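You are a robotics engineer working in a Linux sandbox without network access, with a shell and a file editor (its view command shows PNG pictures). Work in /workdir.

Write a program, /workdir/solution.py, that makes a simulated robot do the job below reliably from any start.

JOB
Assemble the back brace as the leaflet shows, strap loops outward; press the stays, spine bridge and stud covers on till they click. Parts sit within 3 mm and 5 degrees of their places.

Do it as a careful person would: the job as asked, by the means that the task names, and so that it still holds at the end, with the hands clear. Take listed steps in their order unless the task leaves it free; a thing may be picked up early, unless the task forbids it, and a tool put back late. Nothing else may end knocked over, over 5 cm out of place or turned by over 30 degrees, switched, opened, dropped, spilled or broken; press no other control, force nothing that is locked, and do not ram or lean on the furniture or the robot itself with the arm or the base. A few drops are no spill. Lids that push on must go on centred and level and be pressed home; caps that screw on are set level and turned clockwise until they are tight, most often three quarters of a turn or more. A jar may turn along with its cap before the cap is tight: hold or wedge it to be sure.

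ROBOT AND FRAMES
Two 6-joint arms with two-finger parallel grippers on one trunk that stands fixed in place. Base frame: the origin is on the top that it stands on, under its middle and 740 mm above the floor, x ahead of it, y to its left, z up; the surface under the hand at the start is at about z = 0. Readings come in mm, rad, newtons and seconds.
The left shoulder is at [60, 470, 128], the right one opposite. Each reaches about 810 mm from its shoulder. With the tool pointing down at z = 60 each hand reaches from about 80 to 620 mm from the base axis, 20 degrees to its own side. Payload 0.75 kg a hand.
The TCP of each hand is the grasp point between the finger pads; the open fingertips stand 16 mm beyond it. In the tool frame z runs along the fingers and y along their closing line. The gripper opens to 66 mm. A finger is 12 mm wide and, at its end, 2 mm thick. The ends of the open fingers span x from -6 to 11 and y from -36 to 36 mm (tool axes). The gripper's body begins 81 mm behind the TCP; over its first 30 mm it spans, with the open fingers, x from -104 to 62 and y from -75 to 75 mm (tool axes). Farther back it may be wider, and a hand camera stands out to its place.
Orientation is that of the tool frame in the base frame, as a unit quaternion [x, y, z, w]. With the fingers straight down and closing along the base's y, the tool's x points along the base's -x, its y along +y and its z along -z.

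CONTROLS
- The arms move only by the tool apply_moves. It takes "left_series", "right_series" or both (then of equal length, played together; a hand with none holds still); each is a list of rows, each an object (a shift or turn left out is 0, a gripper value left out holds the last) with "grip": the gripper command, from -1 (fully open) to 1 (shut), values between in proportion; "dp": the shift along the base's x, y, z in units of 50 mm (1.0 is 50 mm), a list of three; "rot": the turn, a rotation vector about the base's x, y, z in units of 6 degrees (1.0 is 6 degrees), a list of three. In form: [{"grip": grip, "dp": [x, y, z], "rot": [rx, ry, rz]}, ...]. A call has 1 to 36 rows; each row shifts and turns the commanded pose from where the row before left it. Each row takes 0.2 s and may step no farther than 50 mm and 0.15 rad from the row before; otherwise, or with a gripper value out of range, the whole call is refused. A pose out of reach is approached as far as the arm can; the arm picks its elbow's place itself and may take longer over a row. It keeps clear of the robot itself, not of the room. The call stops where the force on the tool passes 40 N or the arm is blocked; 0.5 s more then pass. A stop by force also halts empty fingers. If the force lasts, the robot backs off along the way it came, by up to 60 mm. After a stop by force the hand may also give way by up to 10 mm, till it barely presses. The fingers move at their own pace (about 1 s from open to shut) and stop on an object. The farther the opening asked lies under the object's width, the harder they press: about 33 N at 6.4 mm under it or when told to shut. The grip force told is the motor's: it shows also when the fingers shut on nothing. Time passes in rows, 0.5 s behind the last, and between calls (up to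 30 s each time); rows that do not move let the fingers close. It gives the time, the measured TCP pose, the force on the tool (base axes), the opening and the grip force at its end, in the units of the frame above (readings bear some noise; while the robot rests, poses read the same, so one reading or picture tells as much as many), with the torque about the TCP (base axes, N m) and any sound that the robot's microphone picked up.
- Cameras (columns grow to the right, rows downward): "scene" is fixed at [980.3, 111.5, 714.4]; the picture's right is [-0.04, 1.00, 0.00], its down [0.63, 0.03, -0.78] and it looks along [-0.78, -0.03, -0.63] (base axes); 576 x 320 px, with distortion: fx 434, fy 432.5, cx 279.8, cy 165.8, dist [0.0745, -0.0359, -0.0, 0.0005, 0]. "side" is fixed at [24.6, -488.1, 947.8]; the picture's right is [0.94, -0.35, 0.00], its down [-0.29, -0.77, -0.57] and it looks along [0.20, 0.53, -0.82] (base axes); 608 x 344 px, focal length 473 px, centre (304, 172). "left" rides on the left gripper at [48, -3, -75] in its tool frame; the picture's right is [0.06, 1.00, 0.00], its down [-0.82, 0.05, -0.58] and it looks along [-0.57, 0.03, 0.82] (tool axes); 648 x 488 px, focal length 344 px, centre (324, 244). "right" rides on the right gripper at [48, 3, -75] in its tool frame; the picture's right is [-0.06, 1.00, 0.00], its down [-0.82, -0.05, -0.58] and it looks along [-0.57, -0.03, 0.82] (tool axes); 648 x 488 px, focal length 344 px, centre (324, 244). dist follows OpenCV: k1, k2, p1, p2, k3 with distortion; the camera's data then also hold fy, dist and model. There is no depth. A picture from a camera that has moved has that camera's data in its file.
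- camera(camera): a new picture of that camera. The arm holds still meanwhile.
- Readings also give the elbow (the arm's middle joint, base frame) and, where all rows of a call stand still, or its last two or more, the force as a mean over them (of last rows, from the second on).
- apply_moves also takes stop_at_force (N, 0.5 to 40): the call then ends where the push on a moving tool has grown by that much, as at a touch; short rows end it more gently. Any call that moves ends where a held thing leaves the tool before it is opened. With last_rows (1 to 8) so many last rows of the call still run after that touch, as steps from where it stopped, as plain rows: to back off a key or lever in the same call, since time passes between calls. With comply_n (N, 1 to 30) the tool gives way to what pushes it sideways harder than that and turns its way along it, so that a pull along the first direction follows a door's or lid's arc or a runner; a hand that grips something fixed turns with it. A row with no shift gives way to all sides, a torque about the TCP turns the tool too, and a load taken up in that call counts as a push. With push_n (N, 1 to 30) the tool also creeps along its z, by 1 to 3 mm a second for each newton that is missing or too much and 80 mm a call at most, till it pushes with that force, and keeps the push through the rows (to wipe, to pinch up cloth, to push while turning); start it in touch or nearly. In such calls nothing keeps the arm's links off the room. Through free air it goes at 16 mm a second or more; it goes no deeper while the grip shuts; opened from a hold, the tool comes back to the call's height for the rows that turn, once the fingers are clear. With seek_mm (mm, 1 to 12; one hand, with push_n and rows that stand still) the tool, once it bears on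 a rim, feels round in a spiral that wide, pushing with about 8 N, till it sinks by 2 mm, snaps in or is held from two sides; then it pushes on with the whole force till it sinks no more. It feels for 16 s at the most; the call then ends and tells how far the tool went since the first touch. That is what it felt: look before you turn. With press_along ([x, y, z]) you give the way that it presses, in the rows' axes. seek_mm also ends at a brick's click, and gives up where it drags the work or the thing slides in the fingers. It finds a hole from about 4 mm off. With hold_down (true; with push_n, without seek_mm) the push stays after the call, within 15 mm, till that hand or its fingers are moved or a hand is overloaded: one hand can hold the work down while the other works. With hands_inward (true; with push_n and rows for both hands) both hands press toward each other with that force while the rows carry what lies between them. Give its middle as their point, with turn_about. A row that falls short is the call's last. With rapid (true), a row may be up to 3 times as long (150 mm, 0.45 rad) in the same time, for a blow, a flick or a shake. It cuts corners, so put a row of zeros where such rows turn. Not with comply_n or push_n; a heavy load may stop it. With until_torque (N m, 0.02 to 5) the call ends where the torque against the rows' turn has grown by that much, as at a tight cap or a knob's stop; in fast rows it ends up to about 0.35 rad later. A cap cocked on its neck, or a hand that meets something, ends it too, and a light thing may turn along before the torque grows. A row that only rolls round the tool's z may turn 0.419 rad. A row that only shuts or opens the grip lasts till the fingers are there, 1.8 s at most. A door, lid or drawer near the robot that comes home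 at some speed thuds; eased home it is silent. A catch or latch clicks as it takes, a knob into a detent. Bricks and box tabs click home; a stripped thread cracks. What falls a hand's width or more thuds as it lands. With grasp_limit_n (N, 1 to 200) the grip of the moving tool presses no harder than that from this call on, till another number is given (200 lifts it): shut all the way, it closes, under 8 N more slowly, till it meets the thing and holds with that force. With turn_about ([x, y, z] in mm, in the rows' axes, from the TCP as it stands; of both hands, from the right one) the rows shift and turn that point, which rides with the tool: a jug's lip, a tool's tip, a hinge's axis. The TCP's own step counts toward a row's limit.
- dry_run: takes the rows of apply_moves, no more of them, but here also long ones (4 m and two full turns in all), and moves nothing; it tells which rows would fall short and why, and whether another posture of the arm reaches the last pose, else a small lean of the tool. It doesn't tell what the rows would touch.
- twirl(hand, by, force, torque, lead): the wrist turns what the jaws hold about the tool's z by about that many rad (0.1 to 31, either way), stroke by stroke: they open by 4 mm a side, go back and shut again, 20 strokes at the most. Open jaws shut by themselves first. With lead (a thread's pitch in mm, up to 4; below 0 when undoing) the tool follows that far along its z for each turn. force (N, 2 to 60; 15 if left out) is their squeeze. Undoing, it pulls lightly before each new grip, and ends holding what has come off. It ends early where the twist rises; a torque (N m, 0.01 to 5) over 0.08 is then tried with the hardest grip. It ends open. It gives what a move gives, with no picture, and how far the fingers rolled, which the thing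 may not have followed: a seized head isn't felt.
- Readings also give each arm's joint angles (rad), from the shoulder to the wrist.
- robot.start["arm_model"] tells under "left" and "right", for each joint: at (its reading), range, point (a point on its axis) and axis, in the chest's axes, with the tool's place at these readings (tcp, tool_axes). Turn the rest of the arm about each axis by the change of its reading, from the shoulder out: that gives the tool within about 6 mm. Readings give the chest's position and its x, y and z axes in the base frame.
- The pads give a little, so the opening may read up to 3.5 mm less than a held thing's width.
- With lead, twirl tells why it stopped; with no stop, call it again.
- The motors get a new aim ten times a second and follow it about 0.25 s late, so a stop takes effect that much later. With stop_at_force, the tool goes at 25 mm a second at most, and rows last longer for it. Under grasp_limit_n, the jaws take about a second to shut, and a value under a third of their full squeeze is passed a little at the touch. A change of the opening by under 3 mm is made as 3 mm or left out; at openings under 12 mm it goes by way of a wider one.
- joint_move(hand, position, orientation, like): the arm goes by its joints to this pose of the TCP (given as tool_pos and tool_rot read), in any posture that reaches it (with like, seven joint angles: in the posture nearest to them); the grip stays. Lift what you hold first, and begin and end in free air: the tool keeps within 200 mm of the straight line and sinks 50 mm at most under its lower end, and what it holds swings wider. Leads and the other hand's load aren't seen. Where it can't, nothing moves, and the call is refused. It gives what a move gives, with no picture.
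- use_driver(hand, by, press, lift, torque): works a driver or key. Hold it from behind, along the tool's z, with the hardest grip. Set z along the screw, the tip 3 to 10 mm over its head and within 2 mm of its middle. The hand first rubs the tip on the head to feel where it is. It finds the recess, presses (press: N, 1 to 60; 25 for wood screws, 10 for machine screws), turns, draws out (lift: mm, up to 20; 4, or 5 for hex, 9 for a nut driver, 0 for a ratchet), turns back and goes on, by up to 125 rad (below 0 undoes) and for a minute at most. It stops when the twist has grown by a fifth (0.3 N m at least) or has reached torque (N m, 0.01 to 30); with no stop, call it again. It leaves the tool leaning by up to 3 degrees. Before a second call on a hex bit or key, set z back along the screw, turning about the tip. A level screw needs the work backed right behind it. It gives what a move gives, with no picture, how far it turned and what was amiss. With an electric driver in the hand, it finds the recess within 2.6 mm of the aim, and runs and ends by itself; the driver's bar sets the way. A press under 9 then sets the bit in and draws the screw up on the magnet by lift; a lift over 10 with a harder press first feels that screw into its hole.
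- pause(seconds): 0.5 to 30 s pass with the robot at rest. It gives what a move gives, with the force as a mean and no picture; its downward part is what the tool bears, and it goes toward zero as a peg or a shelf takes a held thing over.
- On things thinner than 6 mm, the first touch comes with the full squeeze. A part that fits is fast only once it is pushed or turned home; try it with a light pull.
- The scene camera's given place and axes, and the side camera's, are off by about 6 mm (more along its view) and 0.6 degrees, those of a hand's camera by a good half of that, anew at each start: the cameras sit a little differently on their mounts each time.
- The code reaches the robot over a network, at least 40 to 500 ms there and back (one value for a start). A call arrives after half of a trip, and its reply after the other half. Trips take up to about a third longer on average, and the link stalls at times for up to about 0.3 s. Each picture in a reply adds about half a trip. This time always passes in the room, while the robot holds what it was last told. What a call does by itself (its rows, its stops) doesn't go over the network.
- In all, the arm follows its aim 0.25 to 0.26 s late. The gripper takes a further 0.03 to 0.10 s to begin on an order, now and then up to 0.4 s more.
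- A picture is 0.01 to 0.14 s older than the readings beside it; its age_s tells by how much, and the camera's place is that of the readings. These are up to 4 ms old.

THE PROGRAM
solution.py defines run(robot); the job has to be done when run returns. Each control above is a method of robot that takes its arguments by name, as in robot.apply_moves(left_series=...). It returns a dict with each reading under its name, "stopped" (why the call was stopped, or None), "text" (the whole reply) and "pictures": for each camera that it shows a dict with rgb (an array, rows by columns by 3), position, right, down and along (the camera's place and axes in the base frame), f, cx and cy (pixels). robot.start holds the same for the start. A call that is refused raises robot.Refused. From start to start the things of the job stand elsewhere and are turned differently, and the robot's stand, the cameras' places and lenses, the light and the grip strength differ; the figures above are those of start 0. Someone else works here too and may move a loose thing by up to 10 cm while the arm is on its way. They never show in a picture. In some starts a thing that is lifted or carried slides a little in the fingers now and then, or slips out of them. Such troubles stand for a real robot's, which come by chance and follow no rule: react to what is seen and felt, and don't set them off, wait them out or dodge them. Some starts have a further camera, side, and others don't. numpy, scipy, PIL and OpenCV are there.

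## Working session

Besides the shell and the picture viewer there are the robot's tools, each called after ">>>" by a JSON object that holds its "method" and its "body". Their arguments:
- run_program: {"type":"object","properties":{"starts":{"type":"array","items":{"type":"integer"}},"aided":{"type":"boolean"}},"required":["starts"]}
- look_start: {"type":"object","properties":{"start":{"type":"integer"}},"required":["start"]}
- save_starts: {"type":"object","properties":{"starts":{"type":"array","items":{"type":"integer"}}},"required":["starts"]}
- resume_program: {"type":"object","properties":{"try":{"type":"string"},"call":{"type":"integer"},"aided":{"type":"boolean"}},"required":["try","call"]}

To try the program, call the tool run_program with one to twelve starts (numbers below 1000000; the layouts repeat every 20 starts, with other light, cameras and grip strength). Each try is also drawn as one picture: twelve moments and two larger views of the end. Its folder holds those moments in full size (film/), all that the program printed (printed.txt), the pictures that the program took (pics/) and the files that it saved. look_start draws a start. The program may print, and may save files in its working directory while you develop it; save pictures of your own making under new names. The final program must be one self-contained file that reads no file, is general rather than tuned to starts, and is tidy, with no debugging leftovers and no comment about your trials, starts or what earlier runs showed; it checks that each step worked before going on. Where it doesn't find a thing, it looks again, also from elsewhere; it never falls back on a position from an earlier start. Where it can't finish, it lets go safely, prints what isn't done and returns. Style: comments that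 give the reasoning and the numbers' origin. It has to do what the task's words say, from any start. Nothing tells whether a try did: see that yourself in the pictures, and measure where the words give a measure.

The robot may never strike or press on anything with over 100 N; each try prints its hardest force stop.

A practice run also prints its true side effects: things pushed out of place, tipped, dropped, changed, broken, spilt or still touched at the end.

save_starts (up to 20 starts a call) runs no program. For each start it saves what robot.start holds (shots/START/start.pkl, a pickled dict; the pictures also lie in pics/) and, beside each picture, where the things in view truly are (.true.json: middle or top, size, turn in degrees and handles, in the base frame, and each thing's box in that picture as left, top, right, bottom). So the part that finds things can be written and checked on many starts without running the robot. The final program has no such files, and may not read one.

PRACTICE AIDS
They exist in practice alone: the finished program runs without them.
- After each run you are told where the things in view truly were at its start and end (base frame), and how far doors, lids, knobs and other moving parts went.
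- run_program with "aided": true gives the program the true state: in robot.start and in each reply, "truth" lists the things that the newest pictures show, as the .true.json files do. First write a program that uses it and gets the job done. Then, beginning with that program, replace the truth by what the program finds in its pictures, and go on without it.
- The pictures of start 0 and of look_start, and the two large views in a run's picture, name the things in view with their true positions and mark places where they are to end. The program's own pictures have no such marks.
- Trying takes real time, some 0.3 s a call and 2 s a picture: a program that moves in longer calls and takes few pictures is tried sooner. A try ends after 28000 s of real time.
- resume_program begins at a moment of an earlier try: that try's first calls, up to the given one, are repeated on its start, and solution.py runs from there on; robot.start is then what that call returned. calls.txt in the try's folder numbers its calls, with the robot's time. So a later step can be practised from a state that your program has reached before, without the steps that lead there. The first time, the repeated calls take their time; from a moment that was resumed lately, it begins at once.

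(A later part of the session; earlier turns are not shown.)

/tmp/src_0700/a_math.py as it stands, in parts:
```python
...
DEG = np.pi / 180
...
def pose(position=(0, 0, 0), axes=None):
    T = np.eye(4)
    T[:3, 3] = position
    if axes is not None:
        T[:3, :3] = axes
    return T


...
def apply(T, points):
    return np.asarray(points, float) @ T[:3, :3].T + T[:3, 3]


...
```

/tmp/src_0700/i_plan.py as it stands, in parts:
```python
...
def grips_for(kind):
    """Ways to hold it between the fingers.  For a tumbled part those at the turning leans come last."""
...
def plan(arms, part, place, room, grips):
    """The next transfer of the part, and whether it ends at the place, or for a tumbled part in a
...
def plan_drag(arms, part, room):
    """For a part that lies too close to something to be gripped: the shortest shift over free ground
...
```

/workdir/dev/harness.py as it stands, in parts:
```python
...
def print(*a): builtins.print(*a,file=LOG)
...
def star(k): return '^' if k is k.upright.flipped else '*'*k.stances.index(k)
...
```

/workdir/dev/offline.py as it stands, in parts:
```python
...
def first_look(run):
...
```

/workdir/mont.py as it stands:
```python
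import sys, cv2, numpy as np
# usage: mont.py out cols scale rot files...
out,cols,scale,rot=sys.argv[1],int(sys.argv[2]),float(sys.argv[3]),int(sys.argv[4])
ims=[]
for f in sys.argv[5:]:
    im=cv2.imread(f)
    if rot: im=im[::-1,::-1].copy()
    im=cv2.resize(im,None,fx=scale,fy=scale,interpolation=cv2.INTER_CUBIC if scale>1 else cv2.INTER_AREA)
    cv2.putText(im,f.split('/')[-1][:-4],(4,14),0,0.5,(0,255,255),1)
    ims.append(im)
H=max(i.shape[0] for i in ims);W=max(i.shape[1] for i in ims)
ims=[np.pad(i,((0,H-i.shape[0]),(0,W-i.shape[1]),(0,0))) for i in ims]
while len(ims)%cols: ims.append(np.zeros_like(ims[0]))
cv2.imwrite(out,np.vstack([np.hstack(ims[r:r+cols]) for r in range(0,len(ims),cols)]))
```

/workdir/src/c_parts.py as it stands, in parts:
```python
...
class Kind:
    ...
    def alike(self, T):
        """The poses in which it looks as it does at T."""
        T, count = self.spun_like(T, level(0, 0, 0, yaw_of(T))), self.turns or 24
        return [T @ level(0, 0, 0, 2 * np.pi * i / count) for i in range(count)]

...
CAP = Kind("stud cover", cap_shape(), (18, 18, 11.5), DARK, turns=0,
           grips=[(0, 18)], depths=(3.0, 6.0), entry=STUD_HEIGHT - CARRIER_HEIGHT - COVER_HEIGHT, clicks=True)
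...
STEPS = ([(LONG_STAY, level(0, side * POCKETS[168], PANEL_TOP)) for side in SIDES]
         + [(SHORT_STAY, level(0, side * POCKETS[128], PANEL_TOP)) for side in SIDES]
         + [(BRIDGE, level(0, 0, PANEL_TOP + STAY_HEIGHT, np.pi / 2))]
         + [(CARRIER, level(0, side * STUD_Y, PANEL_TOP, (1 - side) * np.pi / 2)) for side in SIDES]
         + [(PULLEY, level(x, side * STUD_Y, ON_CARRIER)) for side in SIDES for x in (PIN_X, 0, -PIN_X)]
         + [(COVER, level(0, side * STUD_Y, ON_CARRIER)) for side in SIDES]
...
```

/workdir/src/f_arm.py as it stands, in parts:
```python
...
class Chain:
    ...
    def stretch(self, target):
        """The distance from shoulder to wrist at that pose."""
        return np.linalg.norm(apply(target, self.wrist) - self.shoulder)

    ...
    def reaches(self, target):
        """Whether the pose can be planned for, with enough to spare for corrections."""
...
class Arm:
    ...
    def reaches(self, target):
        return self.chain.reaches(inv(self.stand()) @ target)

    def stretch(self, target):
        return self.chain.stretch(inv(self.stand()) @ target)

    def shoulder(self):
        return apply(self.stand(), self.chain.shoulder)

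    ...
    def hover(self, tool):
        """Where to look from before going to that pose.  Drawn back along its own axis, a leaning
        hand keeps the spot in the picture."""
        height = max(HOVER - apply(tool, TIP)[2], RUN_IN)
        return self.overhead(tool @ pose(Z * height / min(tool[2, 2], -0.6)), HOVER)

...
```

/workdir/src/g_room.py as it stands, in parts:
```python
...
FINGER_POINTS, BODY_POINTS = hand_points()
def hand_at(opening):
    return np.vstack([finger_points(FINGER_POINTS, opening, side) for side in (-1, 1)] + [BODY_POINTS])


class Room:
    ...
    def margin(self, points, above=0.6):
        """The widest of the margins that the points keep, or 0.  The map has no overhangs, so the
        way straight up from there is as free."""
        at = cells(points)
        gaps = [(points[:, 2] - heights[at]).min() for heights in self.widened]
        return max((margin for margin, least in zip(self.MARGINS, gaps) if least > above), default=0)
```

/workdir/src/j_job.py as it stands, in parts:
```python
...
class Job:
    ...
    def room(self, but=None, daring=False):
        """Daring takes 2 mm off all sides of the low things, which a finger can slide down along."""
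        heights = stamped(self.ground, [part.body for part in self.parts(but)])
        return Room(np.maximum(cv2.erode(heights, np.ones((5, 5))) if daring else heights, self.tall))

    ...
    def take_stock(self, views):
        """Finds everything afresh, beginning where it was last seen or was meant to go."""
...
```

View /tmp/m.png

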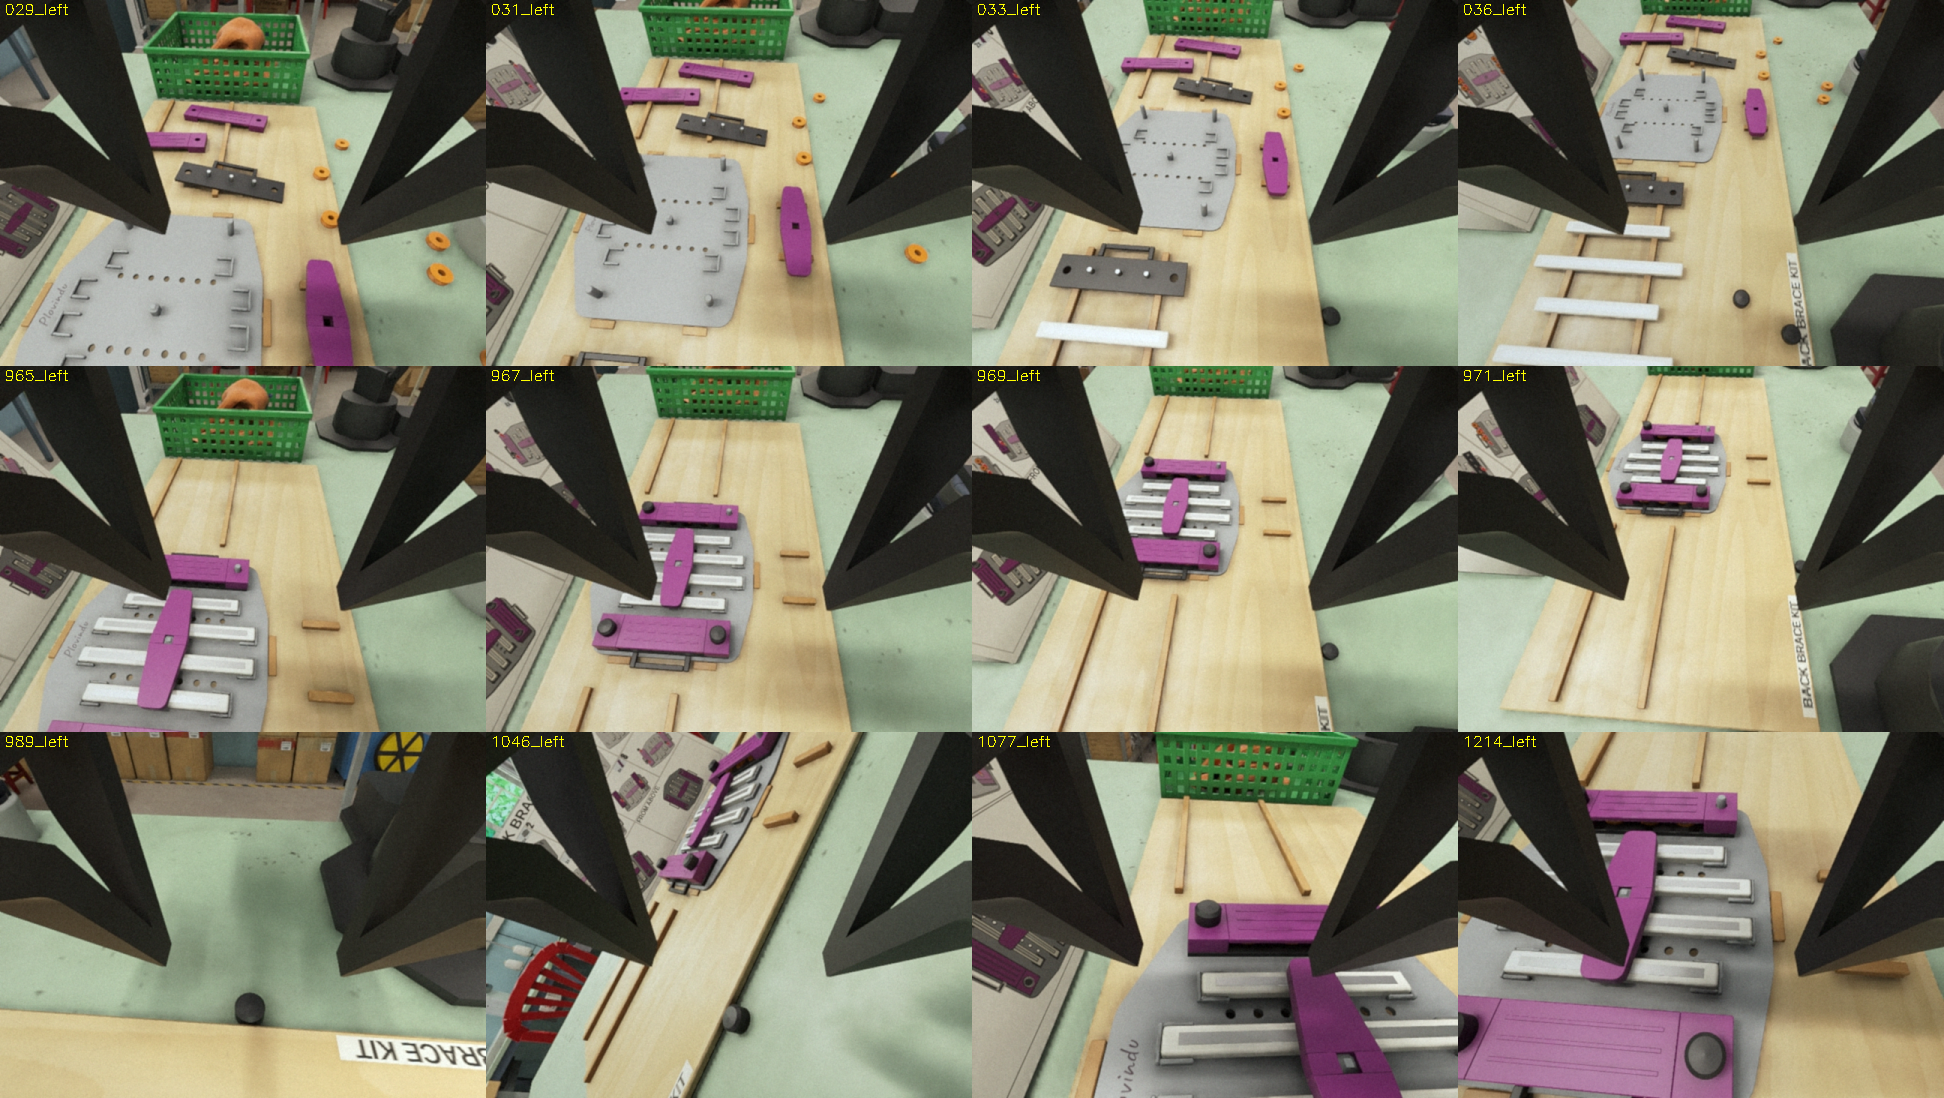

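>>> {"method": "save_starts", "body": {"starts": [205,202]}}

```text
shots/205: start.pkl, pics/000_scene.true.json, pics/000_right.true.json, pics/000_left.true.json, pics/000_side.true.json
shots/202: start.pkl, pics/000_scene.true.json, pics/000_right.true.json, pics/000_left.true.json, pics/000_side.true.json
```

```bash
cd /workdir && cat src/g_room.py; sed -n 69,151p src/i_plan.py; cat dev/mkck.py
```

```text
# ----------------------------------------------------------------------------------------------
# Room for the hand: a map of heights, one cell to the mm.
# ----------------------------------------------------------------------------------------------

MAP_CORNER, MAP_CELLS = np.array([-520, -680]), np.array([800, 1360])
BASKET_HEIGHT = 101.0  # triangulated, as is the leaflet's lean of 30 degrees
LEAFLET_LEAN = 30 * DEG
MAST = ((47, 50), (34, 150), (22, 900))  # radius and height of its foot, clamp and pole
ARM_FOOT = ((108, 15), (72, 170))


def cells(points):
    at = np.clip(np.rint(points[..., :2]).astype(int) - MAP_CORNER, 0, MAP_CELLS - 1)
    return at[..., 0], at[..., 1]


def columns(shape, T):
    """For each solid of a body, the whole mm that it covers: x, y, lowest and highest z."""
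    for planes, corners in zip(shape.solids, shape.corners):
        corners = apply(T, corners)
        spans = (np.arange(np.floor(low), high + 1) for low, high in zip(corners.min(0)[:2], corners.max(0)))
        flat = np.stack(np.meshgrid(*spans), -1).reshape(-1, 2)
        normals = planes[:, :3] @ T[:3, :3].T
        rise = np.where(np.abs(normals[:, 2]) < 1e-6, 1e-6, normals[:, 2])
        z = (normals @ T[:3, 3] - planes[:, 3] - flat @ normals[:, :2].T + 1e-3) / rise
        low, high = z[:, rise < 0].max(1), z[:, rise > 0].min(1)
        yield np.c_[flat, low, high][high > low]


def stamped(heights, bodies):
    """The map with those bodies, (shape, pose) each, added."""
    heights = heights.copy()
    for body in bodies:
        for block in columns(*body):
            heights[cells(block)] = np.maximum(heights[cells(block)], block[:, 3])
    return heights


def underside(kind, pitch=2):
    """Points on what can be seen of a part from below, in its own frame."""
    blocks = np.vstack(list(columns(kind.shape, np.eye(4))))
    points = blocks[(blocks[:, :2] % pitch == 0).all(1), :3]
    return points - Z * points[:, 2].min()


def resting(kind, x, y, yaw, heights):
    """The pose in which the part lies as low as the things under it allow."""
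    points = apply(level(0, 0, 0, yaw), underside(kind))
    lift = heights[cells(points + [x, y, 0])] - points[:, 2]
    # The pull toward level settles a part whose middle lies just over an edge.
    plane = np.c_[np.ones(len(points)), points[:, :2], -points[:, :2]]  # height, and slopes up and down
    z, *slopes = linprog([1, 0.3, 0.3, 0.3, 0.3], -plane, -lift).x
    up = unit([slopes[2] - slopes[0], slopes[3] - slopes[1], 1])
    return pose((x, y, z), rot(unit(np.cross(Z, up)) * np.arccos(up[2])) @ rot(Z * yaw))


def drum(x, y, radius, height):
    shape = Shape()
    shape.prism(circle(radius, x, y), 0, height, None)
    return shape


def tall_things(base, shoulders, basket):
    """Heights of the robot's mast and feet, the basket and the leaflet.  The strip behind the board
    is kept clear as if the leaflet stood all along it."""
    shapes = [drum(*apply(base, centre)[:2], *size) for centre, sizes in
              [((0, 0, 0), MAST)] + [(shoulder, ARM_FOOT) for shoulder in shoulders] for size in sizes]
    behind = np.arange(MAP_CELLS[0]) + MAP_CORNER[0] - BOARD[:, 0].max() - 2
    leaflet = np.repeat(np.maximum(behind / np.tan(LEAFLET_LEAN), 0)[:, None], MAP_CELLS[1], 1)
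    return stamped(leaflet.astype(np.float32), [(shape, np.eye(4)) for shape in shapes + [basket]])


def hand_points():
    """Points on one finger (y counts from its pad) and on the rest of the hand, in the tool frame.
    Measured in the other hand's pictures; they agree with the spans in the robot's data."""
    finger = []
    for z in np.r_[16:-10:-2, -10:-74:-6]:
        front, back, outside = (np.interp(-z, [-16, 40, 52, 73], values) for values in
                                ([-1.2, -25, -31, -26], [8.6, 22, 29, 26], [1.8, 27, 28, 28]))
        finger += [(x, y, z) for x in np.linspace(front, back, int((back - front) / 4) + 2)
                   for y in np.linspace(0, outside, int(outside / 6) + 2)]
    body = []
    boxes = (((-33, 28), (-77, 77), (-100, -73)),  # the fingers' rail
             ((25, 62), (-15, 15), (-95, -70)),  # camera
             ((-106, -30), (-38, 38), (-133, -90)),  # the housing in front
             ((-38, 25), (-45, 45), (-220, -100)))  # wrist
    for box in boxes:
        grid = np.stack(np.meshgrid(*(np.linspace(a, b, (b - a) // 9 + 2) for a, b in box)), -1).reshape(-1, 3)
        body.append(grid[np.isin(grid[:, 0], box[0]) | np.isin(grid[:, 1], box[1]) | (grid[:, 2] == box[2][1])])
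    return np.array(finger), np.vstack(body)


FINGER_POINTS, BODY_POINTS = hand_points()


def hand_at(opening):
    return np.vstack([finger_points(FINGER_POINTS, opening, side) for side in (-1, 1)] + [BODY_POINTS])


class Room:
    """Tells how well points of a hand or its load keep clear of what is on a map."""

    MARGINS = (1.5, 3.0, 5.0)  # mm to the side; the first is three times the arm's usual miss

    def __init__(self, heights):
        self.heights = heights
        x, y = np.mgrid[-5:6, -5:6]
        self.widened = [cv2.dilate(heights, (np.hypot(x, y) <= margin).astype(np.uint8)) for margin in self.MARGINS]

    def margin(self, points, above=0.6):
        """The widest of the margins that the points keep, or 0.  The map has no overhangs, so the
        way straight up from there is as free."""
        at = cells(points)
        gaps = [(points[:, 2] - heights[at]).min() for heights in self.widened]
        return max((margin for margin, least in zip(self.MARGINS, gaps) if least > above), default=0)


class Transfer:
    """One hand's way of taking a part from one pose to another."""

    def __init__(self, arm, grip, start, end):
        self.arm, self.grip = arm, grip
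        self.cost = grip.cost + start[0] + end[0]
        self.start, self.margin, self.end = start[1], start[2], end[1]


def cheapest(starts, ends):
    """The best transfer that joins such ways, which are given for each arm; or None."""
    transfers = [Transfer(arm, grip, starts[arm][grip], ends[arm][grip])
                 for arm in starts for grip in starts[arm] if grip in ends[arm]]
    return min(transfers, key=lambda transfer: transfer.cost, default=None)


def free_spots(kind, room, near):
    """Level, empty places for a part, those first that lie nearest to all the given points."""
    length, width, _ = kind.size
    spare = 24 if kind is CARRIER or kind.turned else 8  # a loop needs more, and so does a part that is to tip over
    border = np.array([length, width]) / 2 + spare
    patch = np.stack(np.meshgrid(*(np.linspace(-b, b, int(b) + 1) for b in border), 0), -1).reshape(-1, 3)
    grid = itertools.product(np.arange(-330, 0, 12), np.arange(-300, 301, 12))
    for x, y in sorted(grid, key=lambda spot: np.linalg.norm(np.array(near)[:, :2] - spot, axis=1).max()):
        for yaw in np.array([90, 0, 45, 135] if kind.turns else [0]) * DEG:
            points = apply(level(x, y, 0, yaw), patch)
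            heights = room.heights[cells(points)]
            if np.ptp(heights) < 0.1 and heights[0] < BOARD_TOP + 0.1 and points[:, 0].min() > TABLE_BACK:
                yield level(x, y, heights[0], yaw)


def swing(kind, T, share):
    """How far the hand has gone that lays over a part standing on end at T, by that share of the way."""
    grip, foot = apply(T, [[kind.grips[-1][0], 0, kind.size[2] / 2], [kind.size[0] / 2, 0, kind.size[2] / 2]])
    # The fingertips reach 7 mm past the point about which the part turns between them.
    return (rot(T[:3, 1] * share * (np.pi - QUARTER)) - np.eye(3)) @ (grip - foot) + Z * 8 * share


def rightings(arm, kind, grips, room):
    """The ways to set a tumbled part down the right way up, on the open board in front of the arm."""
    if kind.upright.turns:
        spots, yaws = itertools.islice(free_spots(kind, room, [(-150, arm.side * 190)]), 0, 150, 5), (0, 180)
    else:
        spots, yaws = itertools.islice(free_spots(kind, room, [(-110, arm.side * 190)]), 0, 60, 12), range(0, 360, 15)
    poses = [spot @ level(0, 0, 0, yaw * DEG) @ kind.release for spot in spots for yaw in yaws]
    found = {}
    for grip in grips if tilt_of(kind.release) < 60 * DEG else grips[-len(TURNING):]:
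        usable = poses
        if kind is kind.upright.flipped:  # the hand also needs room where it has laid the part over
            usable = [T for T in poses if ways(arm, [pose(swing(kind, T, 1)) @ T], [grip], room, 0)]
        found.update(ways(arm, usable, [grip], room, 0))
    return found


def plan(arms, part, place, room, grips):
    """The next transfer of the part, and whether it ends at the place, or for a tumbled part in a
    righting.  Where no one grip serves at both ends, the part is first laid down where the
    other hand, or another grip, can take it."""
    kind = part.kind
    starts = {arm: ways(arm, kind.alike(part.pose), grips, room) for arm in arms}
    if kind.turned:
        ends = {arm: rightings(arm, kind, grips, room) for arm in arms}
    else:
        ends = {arm: ways(arm, kind.alike(place), grips, room, kind.entry) for arm in arms}
    if not any(ends.values()):
        raise Trouble(f"there is no room for the hand where the {kind.name} has to go")
    direct = cheapest(starts, ends)
    options = [(direct.cost, direct, True)] if direct else []
    # Two easy transfers cost about 10 together, so they are worked out only against a clearly worse one.
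    if any(starts.values()) and (not direct or direct.cost > 14):
        near = [(-110, 0)] if kind.turned else [arm.shoulder() for arm in arms]
        for spot in itertools.islice(free_spots(kind, room, near), 0, 120, 3):
            first = cheapest(starts, {arm: ways(arm, kind.alike(spot), starts[arm], room, 0) for arm in arms})
            second = cheapest({arm: ways(arm, kind.alike(spot), ends[arm], room) for arm in arms}, ends)
            if first and second:
                options.append((first.cost + second.cost + 2, first, False))
                if len(options) > 6:
                    break
    return min(options, key=lambda option: option[0])[1:] if options else (None, False)


# python dev/mkck.py RUN : calibration of a built run, replayed from its pics -> runs/RUN/ck_0000_s0.pkl
import sys; sys.path.insert(0,'/workdir/dev')
from offline import *
run=sys.argv[1]
job,vs=first_look(run)
job.take_stock(vs)
class R(Rec):
    def __init__(s): s.n=0
r=R(); job.robot=r
for a in job.arms: a.robot=r
os.chdir(f'/workdir/runs/{run}'); checkpoint(r,'s0',job)
for a in job.arms: print(a.hand,(a.errors[:6]/DEG).round(2),a.errors[6:9])
```

```bash
cd /workdir && cat dev/offline.py | head -70; sed -n 1,112p src/f_arm.py
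```

```text
# replays the first look of a run of the built program from its pics: job,views=first_look(RUN)
import sys,glob,json; sys.path.insert(0,'/workdir/dev')
from harness import *
import core
class Fake:
    class Refused(Exception): pass
    n=0
    def __init__(s,run):
        s.start=pickle.load(open(f"/workdir/shots/{run.split('start')[1]}/start.pkl",'rb'))
        s.files=sorted((f for f in glob.glob(f'/workdir/runs/{run}/pics/*.png') if int(f.split('/')[-1].split('_')[0])),key=lambda f:int(f.split('/')[-1].split('_')[0]))
    def camera(s,camera):
        f=s.files.pop(0); s.last=f; assert camera in f,(camera,f); j=json.load(open(f[:-4]+'.json')); j['rgb']=cv2.imread(f)[:,:,::-1].copy()
        return dict(text='',pictures={camera:j})
    def joint_move(s,**k): return dict(text='')
def first_look(run):
    for name in('follow','send','slide'): setattr(Arm,name,lambda *a,**k:None)
    Job.telling_view=lambda *a:None; Job.withdraw=Job.park=lambda *a:None
    look=Arm.look
    def near(self):
        j=json.load(open(self.robot.files[0][:-4]+'.json'))
        self.joints=self.chain.posture(pose(j['position'],orthonormal([j[k] for k in('right','down','along')]))@inv(self.read_mount)); return look(self)
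    Arm.look=near
    job=Job(Fake(run)); got=[]; survey=Job.survey; Job.survey=lambda self,views=(): got.extend(views)
    job.begin(); Job.survey=survey
    return job,got
if __name__=='__main__':
    job,vs=first_look(sys.argv[1])
    core.self_debug=lambda k,p,s,f,S: k.tint==WHITE and print('   ',k.name+star(k),p[:2],round(float(s),2),f.count,round(f.support,2),round(f.weakest,2),round(f.balance),f.pose[:3,3].round(),round(yaw_of(f.pose)/DEG),round(tilt_of(f.pose)/DEG))
    job.take_stock(vs)
# ----------------------------------------------------------------------------------------------
# An arm: its kinematics, what its readings get wrong, and moves that allow for its friction.
# ----------------------------------------------------------------------------------------------

DOWN = np.diag([-1.0, 1.0, -1.0])  # fingers straight down, closing along y
FULL_OPENING = 66.0
WRIST_FOLD, WRIST_REACH = 215.0, 566.0  # shoulder to wrist; the controller gives about 180 to 575
MAST_BERTH = 85.0  # the mast's radius of 22, half the wrist's width of 90, and some room
HOVER = 70.0  # fingertips' height for a close look; the studs reach 39 mm
RUN_IN = 26.0  # mm that Arm.settle needs above its target
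ROW_SHIFT, ROW_TURN = 35.0, 0.135  # below the 50 mm and 0.15 rad that a row may step
# A moving joint trails its command by its friction over its stiffness, and all rest a little off
# it for their weight (rad, shoulder to wrist; read off slow sweeps to and fro).
FRICTION = np.array([4.5, 11.5, 7.0, 4.0, 2.5, 5.0]) / 1000
STIFFNESS = np.array([43, 265, 227, 10.4, 37, 10.4]) * 1000  # N mm for each rad
DROOP = np.array([0.0, 0.039, 0.033, 0.1, 0.05, 0.0]) / 1000  # rad for each mm of the gripper's lever


class Trouble(Exception):
    """A step went wrong in a way that a fresh look and another try may mend."""


def orthonormal(columns):
    left, _, right = np.linalg.svd(np.transpose(columns))
    return left @ right


def leaning(yaw=0.0, pitch=0.0):
    """Tool axes, turned by yaw from DOWN, with the fingertips swung away from the camera by pitch."""
    return rot(Z * yaw) @ rot(-Y * pitch) @ DOWN


def turning(axes, points, about):
    """The step of a pose at `about` for a unit turn round each axis: one column each."""
    return np.vstack([np.cross(axes, about - points).T, np.transpose(axes)])


def shifting(pivot, about):
    """Turns a step of a body about the pivot into the same step about another point."""
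    return np.c_[np.eye(6, 3), turning(np.eye(3), pivot, about)]


class Chain:
    """The six joints as robot.start["arm_model"] gives them."""

    def __init__(self, model, chest):
        self.used = [i for i, (low, high) in enumerate(model["range"]) if low < high]
        self.at, self.range, self.points, self.axes = (
            np.array(model[key], float)[self.used] for key in ("at", "range", "point", "axis"))
        self.points, self.axes = self.points + chest, unit(self.axes)
        self.tool = pose(np.add(model["tcp"], chest), orthonormal(model["tool_axes"]))
        self.shoulder = self.points[1]
        self.wrist = apply(inv(self.tool), self.points[4])

    def forward(self, joints):
        """The tool's pose, and each joint's axis and a point on it."""
        T, axes, points = np.eye(4), np.empty((6, 3)), np.empty((6, 3))
        for i, (axis, point) in enumerate(zip(self.axes, self.points)):
            axes[i], points[i] = T[:3, :3] @ axis, apply(T, point)
            turn = rot(axis * (joints[i] - self.at[i]))
            T = T @ pose(point - turn @ point, turn)
        return T @ self.tool, axes, points

    def inverse(self, target, joints):
        """Newton's method from the given joints on."""
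        for _ in range(40):
            T, axes, points = self.forward(joints)
            step = np.linalg.solve(turning(axes, points, T[:3, 3]), gap(target, T))
            largest = np.abs(step).max()
            joints = joints + step * min(1, 0.4 / max(largest, 1e-9))
            if largest < 1e-4:
                return joints
        raise Trouble("the arm cannot reach where it has to go")

    def stretch(self, target):
        """The distance from shoulder to wrist at that pose."""
        return np.linalg.norm(apply(target, self.wrist) - self.shoulder)

    def posture(self, target):
        """The joints that reach the pose with the elbow up."""
        out, now = apply(target, self.wrist) - self.shoulder, self.points[4] - self.shoulder
        swing = wrap(np.arctan2(out[1], out[0]) - np.arctan2(now[1], now[0]))
        joints = self.at + np.eye(6)[0] * swing * self.axes[0, 2]
        T, axes, _ = self.forward(joints)
        joints[5] += wrap(yaw_of(target) - yaw_of(T)) * np.sign(axes[5, 2])
        joints = self.inverse(target, joints)
        joints[5] = wrap(joints[5])
        return joints

    def within(self, joints, margin):
        return ((joints > self.range[:, 0] + margin) & (joints < self.range[:, 1] - margin)).all()

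    def reaches(self, target):
        """Whether the pose can be planned for, with enough to spare for corrections."""
        out = (apply(target, self.wrist) - self.shoulder)[:2]
        # The mast stands at the origin, and the arm's links pass over the line from shoulder to wrist.
        berth = np.linalg.norm(self.shoulder[:2] + out * np.clip(-self.shoulder[:2] @ out / (out @ out), 0, 1))
        if berth > MAST_BERTH and WRIST_FOLD < self.stretch(target) <= WRIST_REACH + 4:
            with contextlib.suppress(Trouble):
                joints = self.posture(target)
                return self.within(joints, 0.12) and joints[4] > 0.5  # a straight wrist steers badly
        return False


class Arm:
    """Poses are true ones, in the frame in which the panel is located, unless they are called read."""

    # Unknown at the start: the joints' zeros (the robot's data give 2 to 6 degrees in all), where
    # the arm stands from the panel, and what the fingers leave open about the camera's mount.
    PRIOR = np.diag(1 / np.r_[(np.array([0.1, 1.5, 1.5, 3.0, 2.5, 3.0]) * DEG) ** 2,
                              np.diag(spread(40, 40, 6, 0.4, 0.4, 6)), np.diag(spread(0.4, 0.4, 0.6, 0.2, 0.2, 0.2))])
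    UNEXPLAINED = spread(0.2, 0.2, 0.2, 0.06, 0.06, 0.06)  # of the camera's pose, once these are known
```

```bash
cd /workdir && sed -n 112,400p src/f_arm.py
```

```text
    UNEXPLAINED = spread(0.2, 0.2, 0.2, 0.06, 0.06, 0.06)  # of the camera's pose, once these are known

    def __init__(self, robot, hand):
        self.robot, self.hand = robot, hand
        self.side = 1 if hand == "left" else -1
        start = robot.start
        self.chain = Chain(start["arm_model"][hand], np.array(start["chest position"]))
        self.base = np.eye(4)  # the robot's base frame in the world frame, roughly
        self.errors, self.covariance = np.zeros(18), np.linalg.inv(self.PRIOR)
        self.sightings = []
        self.clicks = 0
        self.astray = False  # whether the commanded pose is another than the rows add up to
        self.joints = self.chain.at
        self.note(start)
        self.find_mount(start["pictures"].get(hand) or robot.camera(camera=hand)["pictures"][hand])
        self.start_afresh()

    # Readings and their errors.

    def call(self, control, **arguments):
        try:
            reply = getattr(self.robot, control)(**arguments)
        except self.robot.Refused as refusal:
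            raise Trouble(f"the robot refused: {refusal}") from None
        self.clicks += any(sound in str(reply.get("heard")) for sound in ("snap", "click"))
        self.astray |= "out of reach" in reply["text"]
        if self.hand + "_tool_pos" in reply:
            self.note(reply)
        return reply

    def note(self, reply):
        """The joints are told to a thousandth of a rad only, so they are worked back from the pose."""
        read = pose(reply[self.hand + "_tool_pos"], Rotation.from_quat(reply[self.hand + "_tool_rot"]).as_matrix())
        self.joints = self.chain.inverse(read, np.array(reply[self.hand + "_joint angles"])[self.chain.used])
        self.opening = reply[self.hand + "_grip_width"]
        self.force = np.array(reply[self.hand + "_force"])
        self.reply = reply  #DEBUG

    def stand(self):
        """The robot's base frame as this arm's sightings place it."""
        shoulder = pose(self.chain.shoulder)
        return nudged(self.base @ shoulder, self.errors[6:12]) @ inv(shoulder)

    def tool(self, joints=None):
        """The tool's pose at those readings, else at the latest."""
        return self.stand() @ self.chain.forward((self.joints if joints is None else joints) + self.errors[:6])[0]

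    def rates(self, joints, about):
        """The step of a pose that rides with the tool at `about`, for a unit turn of each joint."""
        _, axes, points = self.chain.forward(joints + self.errors[:6])
        stand = self.stand()
        return turning(axes @ stand[:3, :3].T, apply(stand, points), about)

    def solve(self, target, near=None):
        """The readings at which the tool truly has that pose."""
        target = inv(self.stand()) @ target
        joints = self.chain.posture(target) if near is None else self.chain.inverse(target, near + self.errors[:6])
        return joints - self.errors[:6]

    def reaches(self, target):
        return self.chain.reaches(inv(self.stand()) @ target)

    def stretch(self, target):
        return self.chain.stretch(inv(self.stand()) @ target)

    def shoulder(self):
        return apply(self.stand(), self.chain.shoulder)

    def overhead(self, T, height):
        """T with the fingertips at least that high, drawn toward the shoulder if the reach demands it."""
        T = raised(T, max(height - apply(T, TIP)[2], 0))
        inward = unit((self.shoulder() - T[:3, 3]) * [1, 1, 0])
        for _ in range(100):
            if self.stretch(T) <= WRIST_REACH + 4:
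                break
            T = pose(2 * inward) @ T
        return T

    def hover(self, tool):
        """Where to look from before going to that pose.  Drawn back along its own axis, a leaning
        hand keeps the spot in the picture."""
        height = max(HOVER - apply(tool, TIP)[2], RUN_IN)
        return self.overhead(tool @ pose(Z * height / min(tool[2, 2], -0.6)), HOVER)

    # The camera.

    def find_mount(self, picture):
        """The camera's true pose on the gripper, from where it sees the fingers."""
        camera = pose(picture["position"], orthonormal([picture[key] for key in ("right", "down", "along")]))
        self.read_mount = inv(self.chain.forward(self.joints)[0]) @ camera
        guess = inv(self.read_mount)
        lever = shifting(np.zeros(3), guess[:3, 3])
        fit = Fit([View(picture, np.eye(4))], finger_shape(self.opening), guess,
                  lever @ spread(2.2, 2.2, 4.5, 0.35, 0.35, 0.35) @ lever.T)
        self.finger_mount = inv(fit.pose)

    def camera(self, joints):
        """The camera's pose, and its step for each of the unknown errors."""
        tool = self.tool(joints)
        camera = tool @ nudged(self.finger_mount, self.errors[12:])
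        about = camera[:3, 3]
        stand = shifting(self.shoulder(), about)
        return camera, np.c_[self.rates(joints, about), stand, np.kron(np.eye(2), tool[:3, :3])]

    def look(self):
        """A new view.  The camera's place as it is told leads back to the joints' readings."""
        picture = self.call("camera", camera=self.hand)["pictures"][self.hand]
        camera = pose(picture["position"], orthonormal([picture[key] for key in ("right", "down", "along")]))
        joints = self.chain.inverse(camera @ inv(self.read_mount), self.joints)
        view = View(picture, self.camera(joints)[0])
        view.arm, view.joints, view.opening = self, joints, self.opening
        view.free = free_of_fingers(view, self.finger_mount, self.opening)
        return view

    def sight(self, view, guess=None):
        """Fits the panel to a view.  Returns the fit and the camera's pose that it implies.
        A guess is a camera pose and its covariance about the world's origin."""
        camera, rates = self.camera(view.joints)
        if guess is None:
            lever = shifting(camera[:3, 3], np.zeros(3))
            guess = camera, lever @ (rates @ self.covariance @ rates.T + 2 * self.UNEXPLAINED) @ lever.T
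        view.camera = guess[0]
        fit = Fit([view], PANEL, np.eye(4), guess[1])
        view.camera = camera
        return fit, inv(fit.pose) @ guess[0]

    def learn(self, view, fit, camera):
        """Adds a sighting and solves for the errors again, from all sightings so far."""
        lever = shifting(camera[:3, 3], np.zeros(3))
        information = lever.T @ fit.information @ lever
        information = np.linalg.solve(np.eye(6) + information @ self.UNEXPLAINED, information)
        self.sightings.append((view.joints, camera, information))
        for iteration in range(4):
            normal, pull = self.PRIOR.copy(), -self.PRIOR @ self.errors
            for joints, seen, information in self.sightings:
                expected, rates = self.camera(joints)
                miss = gap(seen, expected)
                # A sighting that disagrees with the rest loses weight, once it has had its say.
                weight = 1 if seen is camera and iteration < 2 else 1 / (1 + miss @ information @ miss / 20)
                normal += weight * rates.T @ information @ rates
                pull += weight * rates.T @ information @ miss
            self.covariance = np.linalg.inv(normal)
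            self.errors = self.errors + self.covariance @ pull
        view.camera = self.camera(view.joints)[0]

    # Moving.

    def sag(self, joints):
        """How far each joint rests off its command, for the weight that hangs from it."""
        return self.drift - DROOP * self.rates(joints, apply(self.tool(joints), -120 * Z))[2]

    def start_afresh(self):
        self.drift, self.friction = np.zeros(6), FRICTION
        self.take_aim()

    def take_aim(self):
        """Rows count from the commanded pose, which is unknown at the start and after a row has been
        stopped or has fallen short, and creeps by a millimetre or two in a thousand rows.  A move by
        joints to where the arm stands anyway sets it."""
        self.astray = False
        self.command = self.joints - self.sag(self.joints)
        self.aim = self.chain.forward(self.command)[0]
        like = np.zeros(7)
        like[self.chain.used] = self.command
        with contextlib.suppress(Trouble):  # the aim is then some mm out, which the drift takes up
            self.call("joint_move", hand=self.hand, position=list(self.aim[:3, 3]), like=list(like),
                      orientation=list(Rotation.from_matrix(self.aim[:3, :3]).as_quat()))

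    def rows(self, rows):
        return self.call("apply_moves", **{self.hand + "_series": rows})

    def send(self, commands, opening=None, rest=1, shift=ROW_SHIFT):
        """Takes the commanded joints through the given ones, in rows of at most `shift` mm, and ends
        with `rest` rows that stand still."""
        rows = []
        for command in commands:
            change, pace = command - self.command, 0
            for joints in np.linspace(self.command, command, 5):
                T, axes, points = self.chain.forward(joints)
                step = turning(axes, points, T[:3, 3]) @ change
                pace = max(pace, np.linalg.norm(step[:3]) / shift, np.linalg.norm(step[3:]) / ROW_TURN)
            count = int(max(pace, np.abs(change).max() / ROW_TURN)) + 1
            for joints in np.linspace(self.command, command, count + 1)[1:]:
                aim = self.chain.forward(joints)[0]
                step = gap(aim, self.aim)
                rows.append({"dp": list(step[:3] / 50), "rot": list(step[3:] / (6 * DEG))})
                self.aim = aim
            self.command = command
        rows += [{} for _ in range(rest)]
        if opening is not None:
            rows[0]["grip"] = 1 - 2 * opening / FULL_OPENING
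        for first in range(0, len(rows), 36):
            stopped = self.rows(rows[first:first + 36])["stopped"]
            if stopped:
                self.rows([{"dp": [0, 0, 0.3]}] * 2 + [{}])  # a move by joints has to begin in free air
                self.take_aim()
                raise Trouble(f"the {self.hand} arm was stopped: {stopped}")

    def follow(self, path, **options):
        """Takes the readings through the given joints: each command leads by its joint's friction."""
        commands, before = [], self.joints
        for joints in path:
            went, before = joints - before, joints
            commands.append(joints - self.sag(joints) + self.friction * np.clip(went / (0.3 * FRICTION), -1, 1))
        self.send(commands, **options)
        # What is left of a miss after a clear move is learnt as drift and friction, a little at a time.
        miss = np.clip(self.joints - path[-1], -0.008, 0.008) * (np.abs(went) > 2 * FRICTION)
        self.drift = self.drift + 0.15 * miss
        self.friction = np.clip(self.friction - 0.1 * miss * np.sign(went), FRICTION / 2, FRICTION * 2)

    def straight(self, target, pitch=20.0):
        """Joints along the straight line from the tool to the target."""
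        start, path = self.tool(), [self.joints]
        step = gap(target, start)
        count = int(np.linalg.norm(step[:3]) / pitch) + 1
        for share in np.arange(1, count + 1) / count:
            path.append(self.solve(nudged(start, step * share), path[-1]))
        return path[1:]

    def slide(self, target, **options):
        self.follow(self.straight(target), **options)

    def miss(self, target, point):
        """What a point of the tool still lacks to its place in the target pose."""
        return apply(target, point) - apply(self.tool(), point)

    def sink(self, depth, target=None, point=TIP, gain=0.5):
        """A short step down, steering a point of the tool toward its place in the target pose.

        Going down keeps shoulder, elbow and wrist sliding, so they follow small corrections; the
        controller scatters their aims by half a millimetre, hence the gain.  The other joints
        stand still, and are taken across their play only where they are out."""
        now = self.tool()
        rates = self.rates(self.joints, apply(now, point))
        across = unit(rates[:3, 0])
        miss = np.zeros(3) if target is None else self.miss(target, point) * [1, 1, 0]
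        shift = gain * (miss - across * (miss @ across)) - Z * depth
        change = np.linalg.solve(rates, np.r_[shift, 0, 0, 0])
        command = self.command + change
        turns = np.zeros(6)
        if abs(miss @ across) > 0.25:
            turns[0] = miss @ across / np.linalg.norm(rates[:3, 0])
        yaw = 0 if target is None else gap(target, now)[5] - turns[0] * rates[5, 0]
        if abs(yaw) > 0.25 * DEG:
            turns[5] = yaw / rates[5, 5]
        still = [0, 3, 5]
        turns += change * (np.abs(change) > 0.001)
        command[still] = (self.joints - self.sag(self.joints) + turns + 0.8 * self.friction * np.sign(turns))[still]
        self.send([command], shift=2.0)

    def settle(self, target, point=TIP, steps=4):
        """Comes down on the target in steps of 2.5 mm."""
        final = self.solve(target, self.joints)
        above = self.solve(raised(target, 2.5 * steps), final)
        self.follow([self.solve(raised(target, 2.5 * steps + 14), above)], rest=0)
        self.follow([above], shift=6.0)
        for left in range(steps, 0, -1):
            self.sink(max(1.6, -self.miss(target, point)[2] / left), target, point, 0.8 if left == steps else 0.5)
            if self.miss(target, point)[2] > -0.8:
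                break
        return self.miss(target, point)

    def lower(self, target, point=TIP, entry=0.0, stop=0.0):
        """Comes down to `stop` mm above the target, or till something bears about 5 N (the arm gives
        0.9 N for each mm that it lags), and returns the height that is left.  Below the entry the
        work guides the hand, so it is steered no longer."""
        self.settle(raised(target, entry + 3), point)
        lag, height = 0.0, -self.miss(target, point)[2]
        while height > stop + 0.6 and lag < (5.5 if self.force[2] > 3.5 else 9):
            guided = height < entry - 3.5
            depth = np.clip(height - stop, 2, 4) if guided and lag < 1.5 else 2.0
            self.sink(depth, None if guided else target, point)
            before, height = height, -self.miss(target, point)[2]
            lag = max(lag + depth - (before - height), 0)
            self.debug_trace(self.miss(target, point))  #DEBUG
        return height

    def relax(self):
        """Takes back whatever the arm bears on."""
        self.follow([self.joints], shift=8.0)

    def jaws(self, opening):
        self.rows([{"grip": 1 - 2 * opening / FULL_OPENING}])

    def push(self, joints, force):
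        """Bears straight down at those joints' pose.  The arm is a spring that is softer in some
        directions than in others, so each joint is commanded past them by its own share."""
        torques = -force * self.rates(joints, apply(self.tool(joints), TIP))[2]
        self.send([joints - self.sag(joints) + torques / STIFFNESS], shift=4.0)
```

```bash
cd /workdir && cat > /tmp/t205.py <<'E'
import sys; sys.path.insert(0,'/workdir/dev')
from offline import *
job,vs=first_look('054_start205'); job.take_stock(vs)
a=job.arms[0]; print('shoulder',a.shoulder(),'errors',(a.errors[:6]/DEG).round(1)); print(a.chain.range.round(2))
caps=[p for p in job.loose if p.kind.upright is CAP]
for p in caps: print(p.kind.name+star(p.kind),p.pose[:3,3].round(1))
p=min(caps,key=lambda p:p.pose[1,3]); room=job.room(p)
from collections import Counter
for g in grips_for(p.kind):
    c=Counter()
    for T in p.kind.alike(p.pose):
        tool=T@g.tool; m=room.margin(apply(tool,hand_at(g.opening)))
        fm=room.margin(apply(tool,hand_at(g.opening)[:-len(BODY_POINTS)]))
        if not fm: c['finger']+=1
        elif not m: c['body']+=1
        elif not a.reaches(tool): c['reach%d'%(a.stretch(tool)//10*10)]+=1
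        elif not a.reaches(a.hover(tool)): c['hover%d'%(a.stretch(a.hover(tool))//10*10)]+=1
        else: c['ok']+=1
    print(g.label,dict(c))
print(plan(job.arms,p,STEPS[18][1],room,grips_for(p.kind)), plan_drag(job.arms,p,room))
E
python /tmp/t205.py 2>&1 | cut -c1-220; sed -n 124,182p src/c_parts.py; sed -n 208,224p src/c_parts.py
```

```text
   stock 19 of 19 [('pley', -226, -280, 0, 0), ('pley', -288, -61, 0, 0), ('pley', -302, 17, 0, 0), ('sdge', -155, 0, 16, 0), ('sver', -124, 301, 9, 0), ('pley', -180, -199, 9, 0), ('sver', -173, 331, 9, 0), ('pley', -17
shoulder [-315.69  364.63  127.24] errors [ 0.  -0.  -0.3 -1.   1.7  0.6]
[[-3.05  3.05]
 [-1.82  1.22]
 [ 0.03  3.11]
 [-3.05  3.05]
 [-1.83  2.2 ]
 [-3.05  3.05]]
stud cover [-124.   301.4    8.9]
stud cover [-172.8  331.3    8.7]
stud cover [-204.8  198.2   -0.2]
stud cover [-86.  384.7   9. ]
(0, 3.0, 0, 0) {'ok': 2, 'finger': 22}
(0, 3.0, 0, 10) {'reach200': 1, 'finger': 22, 'ok': 1}
(0, 3.0, 0, -10) {'finger': 23, 'reach200': 1}
(0, 3.0, 0, 18) {'reach190': 1, 'finger': 22, 'ok': 1}
(0, 3.0, 0, -18) {'finger': 22, 'reach170': 1, 'reach190': 1}
(0, 3.0, 0, 26) {'reach180': 1, 'finger': 22, 'reach160': 1}
(0, 3.0, 0, 34) {'reach170': 1, 'reach200': 1, 'finger': 21, 'reach150': 1}
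(0, 6.0, 0, 0) {'ok': 2, 'finger': 22}
(0, 6.0, 0, 10) {'reach200': 1, 'finger': 21, 'ok': 1, 'reach190': 1}
(0, 6.0, 0, -10) {'ok': 1, 'finger': 21, 'reach190': 1, 'reach200': 1}
(0, 6.0, 0, 18) {'reach190': 1, 'finger': 21, 'ok': 1, 'reach180': 1}
(0, 6.0, 0, -18) {'ok': 1, 'finger': 21, 'reach170': 1, 'reach190': 1}
(0, 6.0, 0, 26) {'reach180': 1, 'reach200': 1, 'finger': 19, 'ok': 1, 'reach140': 1, 'reach160': 1}
(0, 6.0, 0, 34) {'reach180': 1, 'reach200': 1, 'finger': 19, 'ok': 1, 'body': 1, 'reach150': 1}
(<core.Transfer object at 0x7fd681a96fd0>, True) ((<core.Arm object at 0x7fd681f43a10>, <core.Grip object at 0x7fd6817cb6d0>, array([[   0.52,    0.86,   -0.  , -204.75],
       [  -0.86,    0.52,   -0.  ,  198.2 ],
       [   0.  ,    0.  ,    1.  ,   -0.17],
       [   0.  ,    0.  ,    0.  ,    1.  ]])), array([-15.51,  25.68,   0.  ]))
    """A part in one of the ways in which it can lie.

    size: length, width and height of the plain body.  tint: its colour.  turns: how often it looks
    the same in a full turn (0 if round).  grips: where the fingers may take it, as x and the width
    there.  depths: how far above its underside the fingertips may be, the best first.  entry: how
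    far above its place it first meets pocket, post, stud or pin."""

    def __init__(self, name, shape, size, tint, turns, grips, depths, entry=0.0, clicks=False):
        self.name, self.shape, self.size, self.tint, self.turns = name, shape, size, tint, turns
        self.grips, self.depths, self.entry, self.clicks = grips, depths, entry, clicks
        self.axis = None if turns else Z  # about which it is round
        self.flips = (0, np.pi) if turns == 1 else (0,)  # the yaws that differ for the same long axis
        self.upright, self.stances = self, [self]  # the stances are those that differ in shape
        self.turned, self.release = None, None  # see tumbled
        self.flipped = None  # the same part upside down, if it is a long one
        self.odds = 1.0  # weighs its fit against those of the other stances

    def tumbled(self, shape, size, turns, grips, depths, release):
        """The same part lying otherwise.  Set down in the pose `release`, it comes to lie at the
        origin as this kind does."""
        kind = Kind(self.name, shape, size, self.tint, turns, grips, depths)
        kind.upright, kind.stances, kind.turned, kind.release = self.upright, self.stances, self, release
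        if shape is not self.shape:
            self.stances.append(kind)
        return kind

    def add_quarter_turn(self, shape, size, turns, depths):
        """A round part that a quarter turn about y makes lie as this kind does."""
        kind = self.tumbled(shape, size, turns, self.grips, depths, shape.tipped(Y * QUARTER))
        kind.axis = X if turns else Z
        return kind

    def add_on_edge(self, shape):
        """A long part that stands on a narrow side.  Leaning by over 30 degrees, it falls flat."""
        length, width, height = self.size
        release = pose(Y * width / 3) @ shape.tipped(X * 42 * DEG)
        grips = [(x, height) for x, _ in self.grips]
        self.tumbled(shape, (length, height, width), 2, grips, (width - 5.5,), release)

    def add_upside_down(self, shape, grips, depth):
        """A long part that is taken by the last of the grips, stood on its far end and laid over."""
        length, width, _ = self.size
        release = pose(-X * length / 2) @ shape.tipped(Y * QUARTER)
        size = length, width, shape.hull[:, 2].max()
        self.flipped = self.tumbled(shape, size, self.turns, grips, (depth,), release)

    def spun_like(self, T, like):
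        """T, and for a round part spun about its axis till it is nearest to the other pose."""
        if self.axis is None:
            return T
        spin, middle = rotvec(T[:3, :3].T @ like[:3, :3]) @ self.axis, pose(Z * self.size[2] / 2)
        return T @ middle @ pose(axes=rot(self.axis * spin)) @ inv(middle)

    def alike(self, T):
        """The poses in which it looks as it does at T."""
        T, count = self.spun_like(T, level(0, 0, 0, yaw_of(T))), self.turns or 24
        return [T @ level(0, 0, 0, 2 * np.pi * i / count) for i in range(count)]

    def misfit(self, T, place):
             grips=grips_along((0, 25, 53, 65), 36), depths=(5.0, 8.5), entry=STUD_HEIGHT - CARRIER_HEIGHT)
CAP = Kind("stud cover", cap_shape(), (18, 18, 11.5), DARK, turns=0,
           grips=[(0, 18)], depths=(3.0, 6.0), entry=STUD_HEIGHT - CARRIER_HEIGHT - COVER_HEIGHT, clicks=True)

# Parts do not always lie as they go on, least of all after a fall.
CAP_ON_SIDE = CAP.add_quarter_turn(cap_shape(upside_down=True).turned(Y * 90 * DEG), (11.5, 18, 18), 1, (3.5, 7.5))
CAP_ON_SIDE.add_quarter_turn(cap_shape(upside_down=True), CAP.size, 0, (2.0, 6.0))
PULLEY.add_quarter_turn(PULLEY.shape.turned(Y * 90 * DEG), (8, 22, 22), 2, (6.0, 9.5))
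for stay in (LONG_STAY, SHORT_STAY):
    stay.add_on_edge(stay_shape(stay.size[0], STAY_HEIGHT, 14))
    stay.add_upside_down(stay.shape, stay.grips + [(16 - stay.size[0] / 2, 14)], 1.5)
CARRIER.add_upside_down(CARRIER.shape.turned(Y * np.pi), CARRIER.grips + [(-57, 36)], 6.0)
CARRIER.flipped.odds = 0.7  # without the pins' faint edges, it would suit an upright one on the rails as well
COVER.add_upside_down(COVER.shape.turned(Y * np.pi), [(57, 36), (-57, 36)], 3.0)

# The leaflet's steps in their order, each with its part's place; a carrier's loop points away from the spine.
SIDES = (1, -1)
```

```bash
cd /workdir && P=runs/054_start202/pics; python mont.py /tmp/m.png 4 0.75 1 $P/637_right.png $P/677_right.png $P/997_right.png $P/1037_right.png $P/1069_right.png $P/1101_right.png $P/1166_right.png $P/1512_right.png $P/1855_left.png $P/1904_right.png $P/2192_right.png $P/2550_right.png
```

```text
(no output)
```

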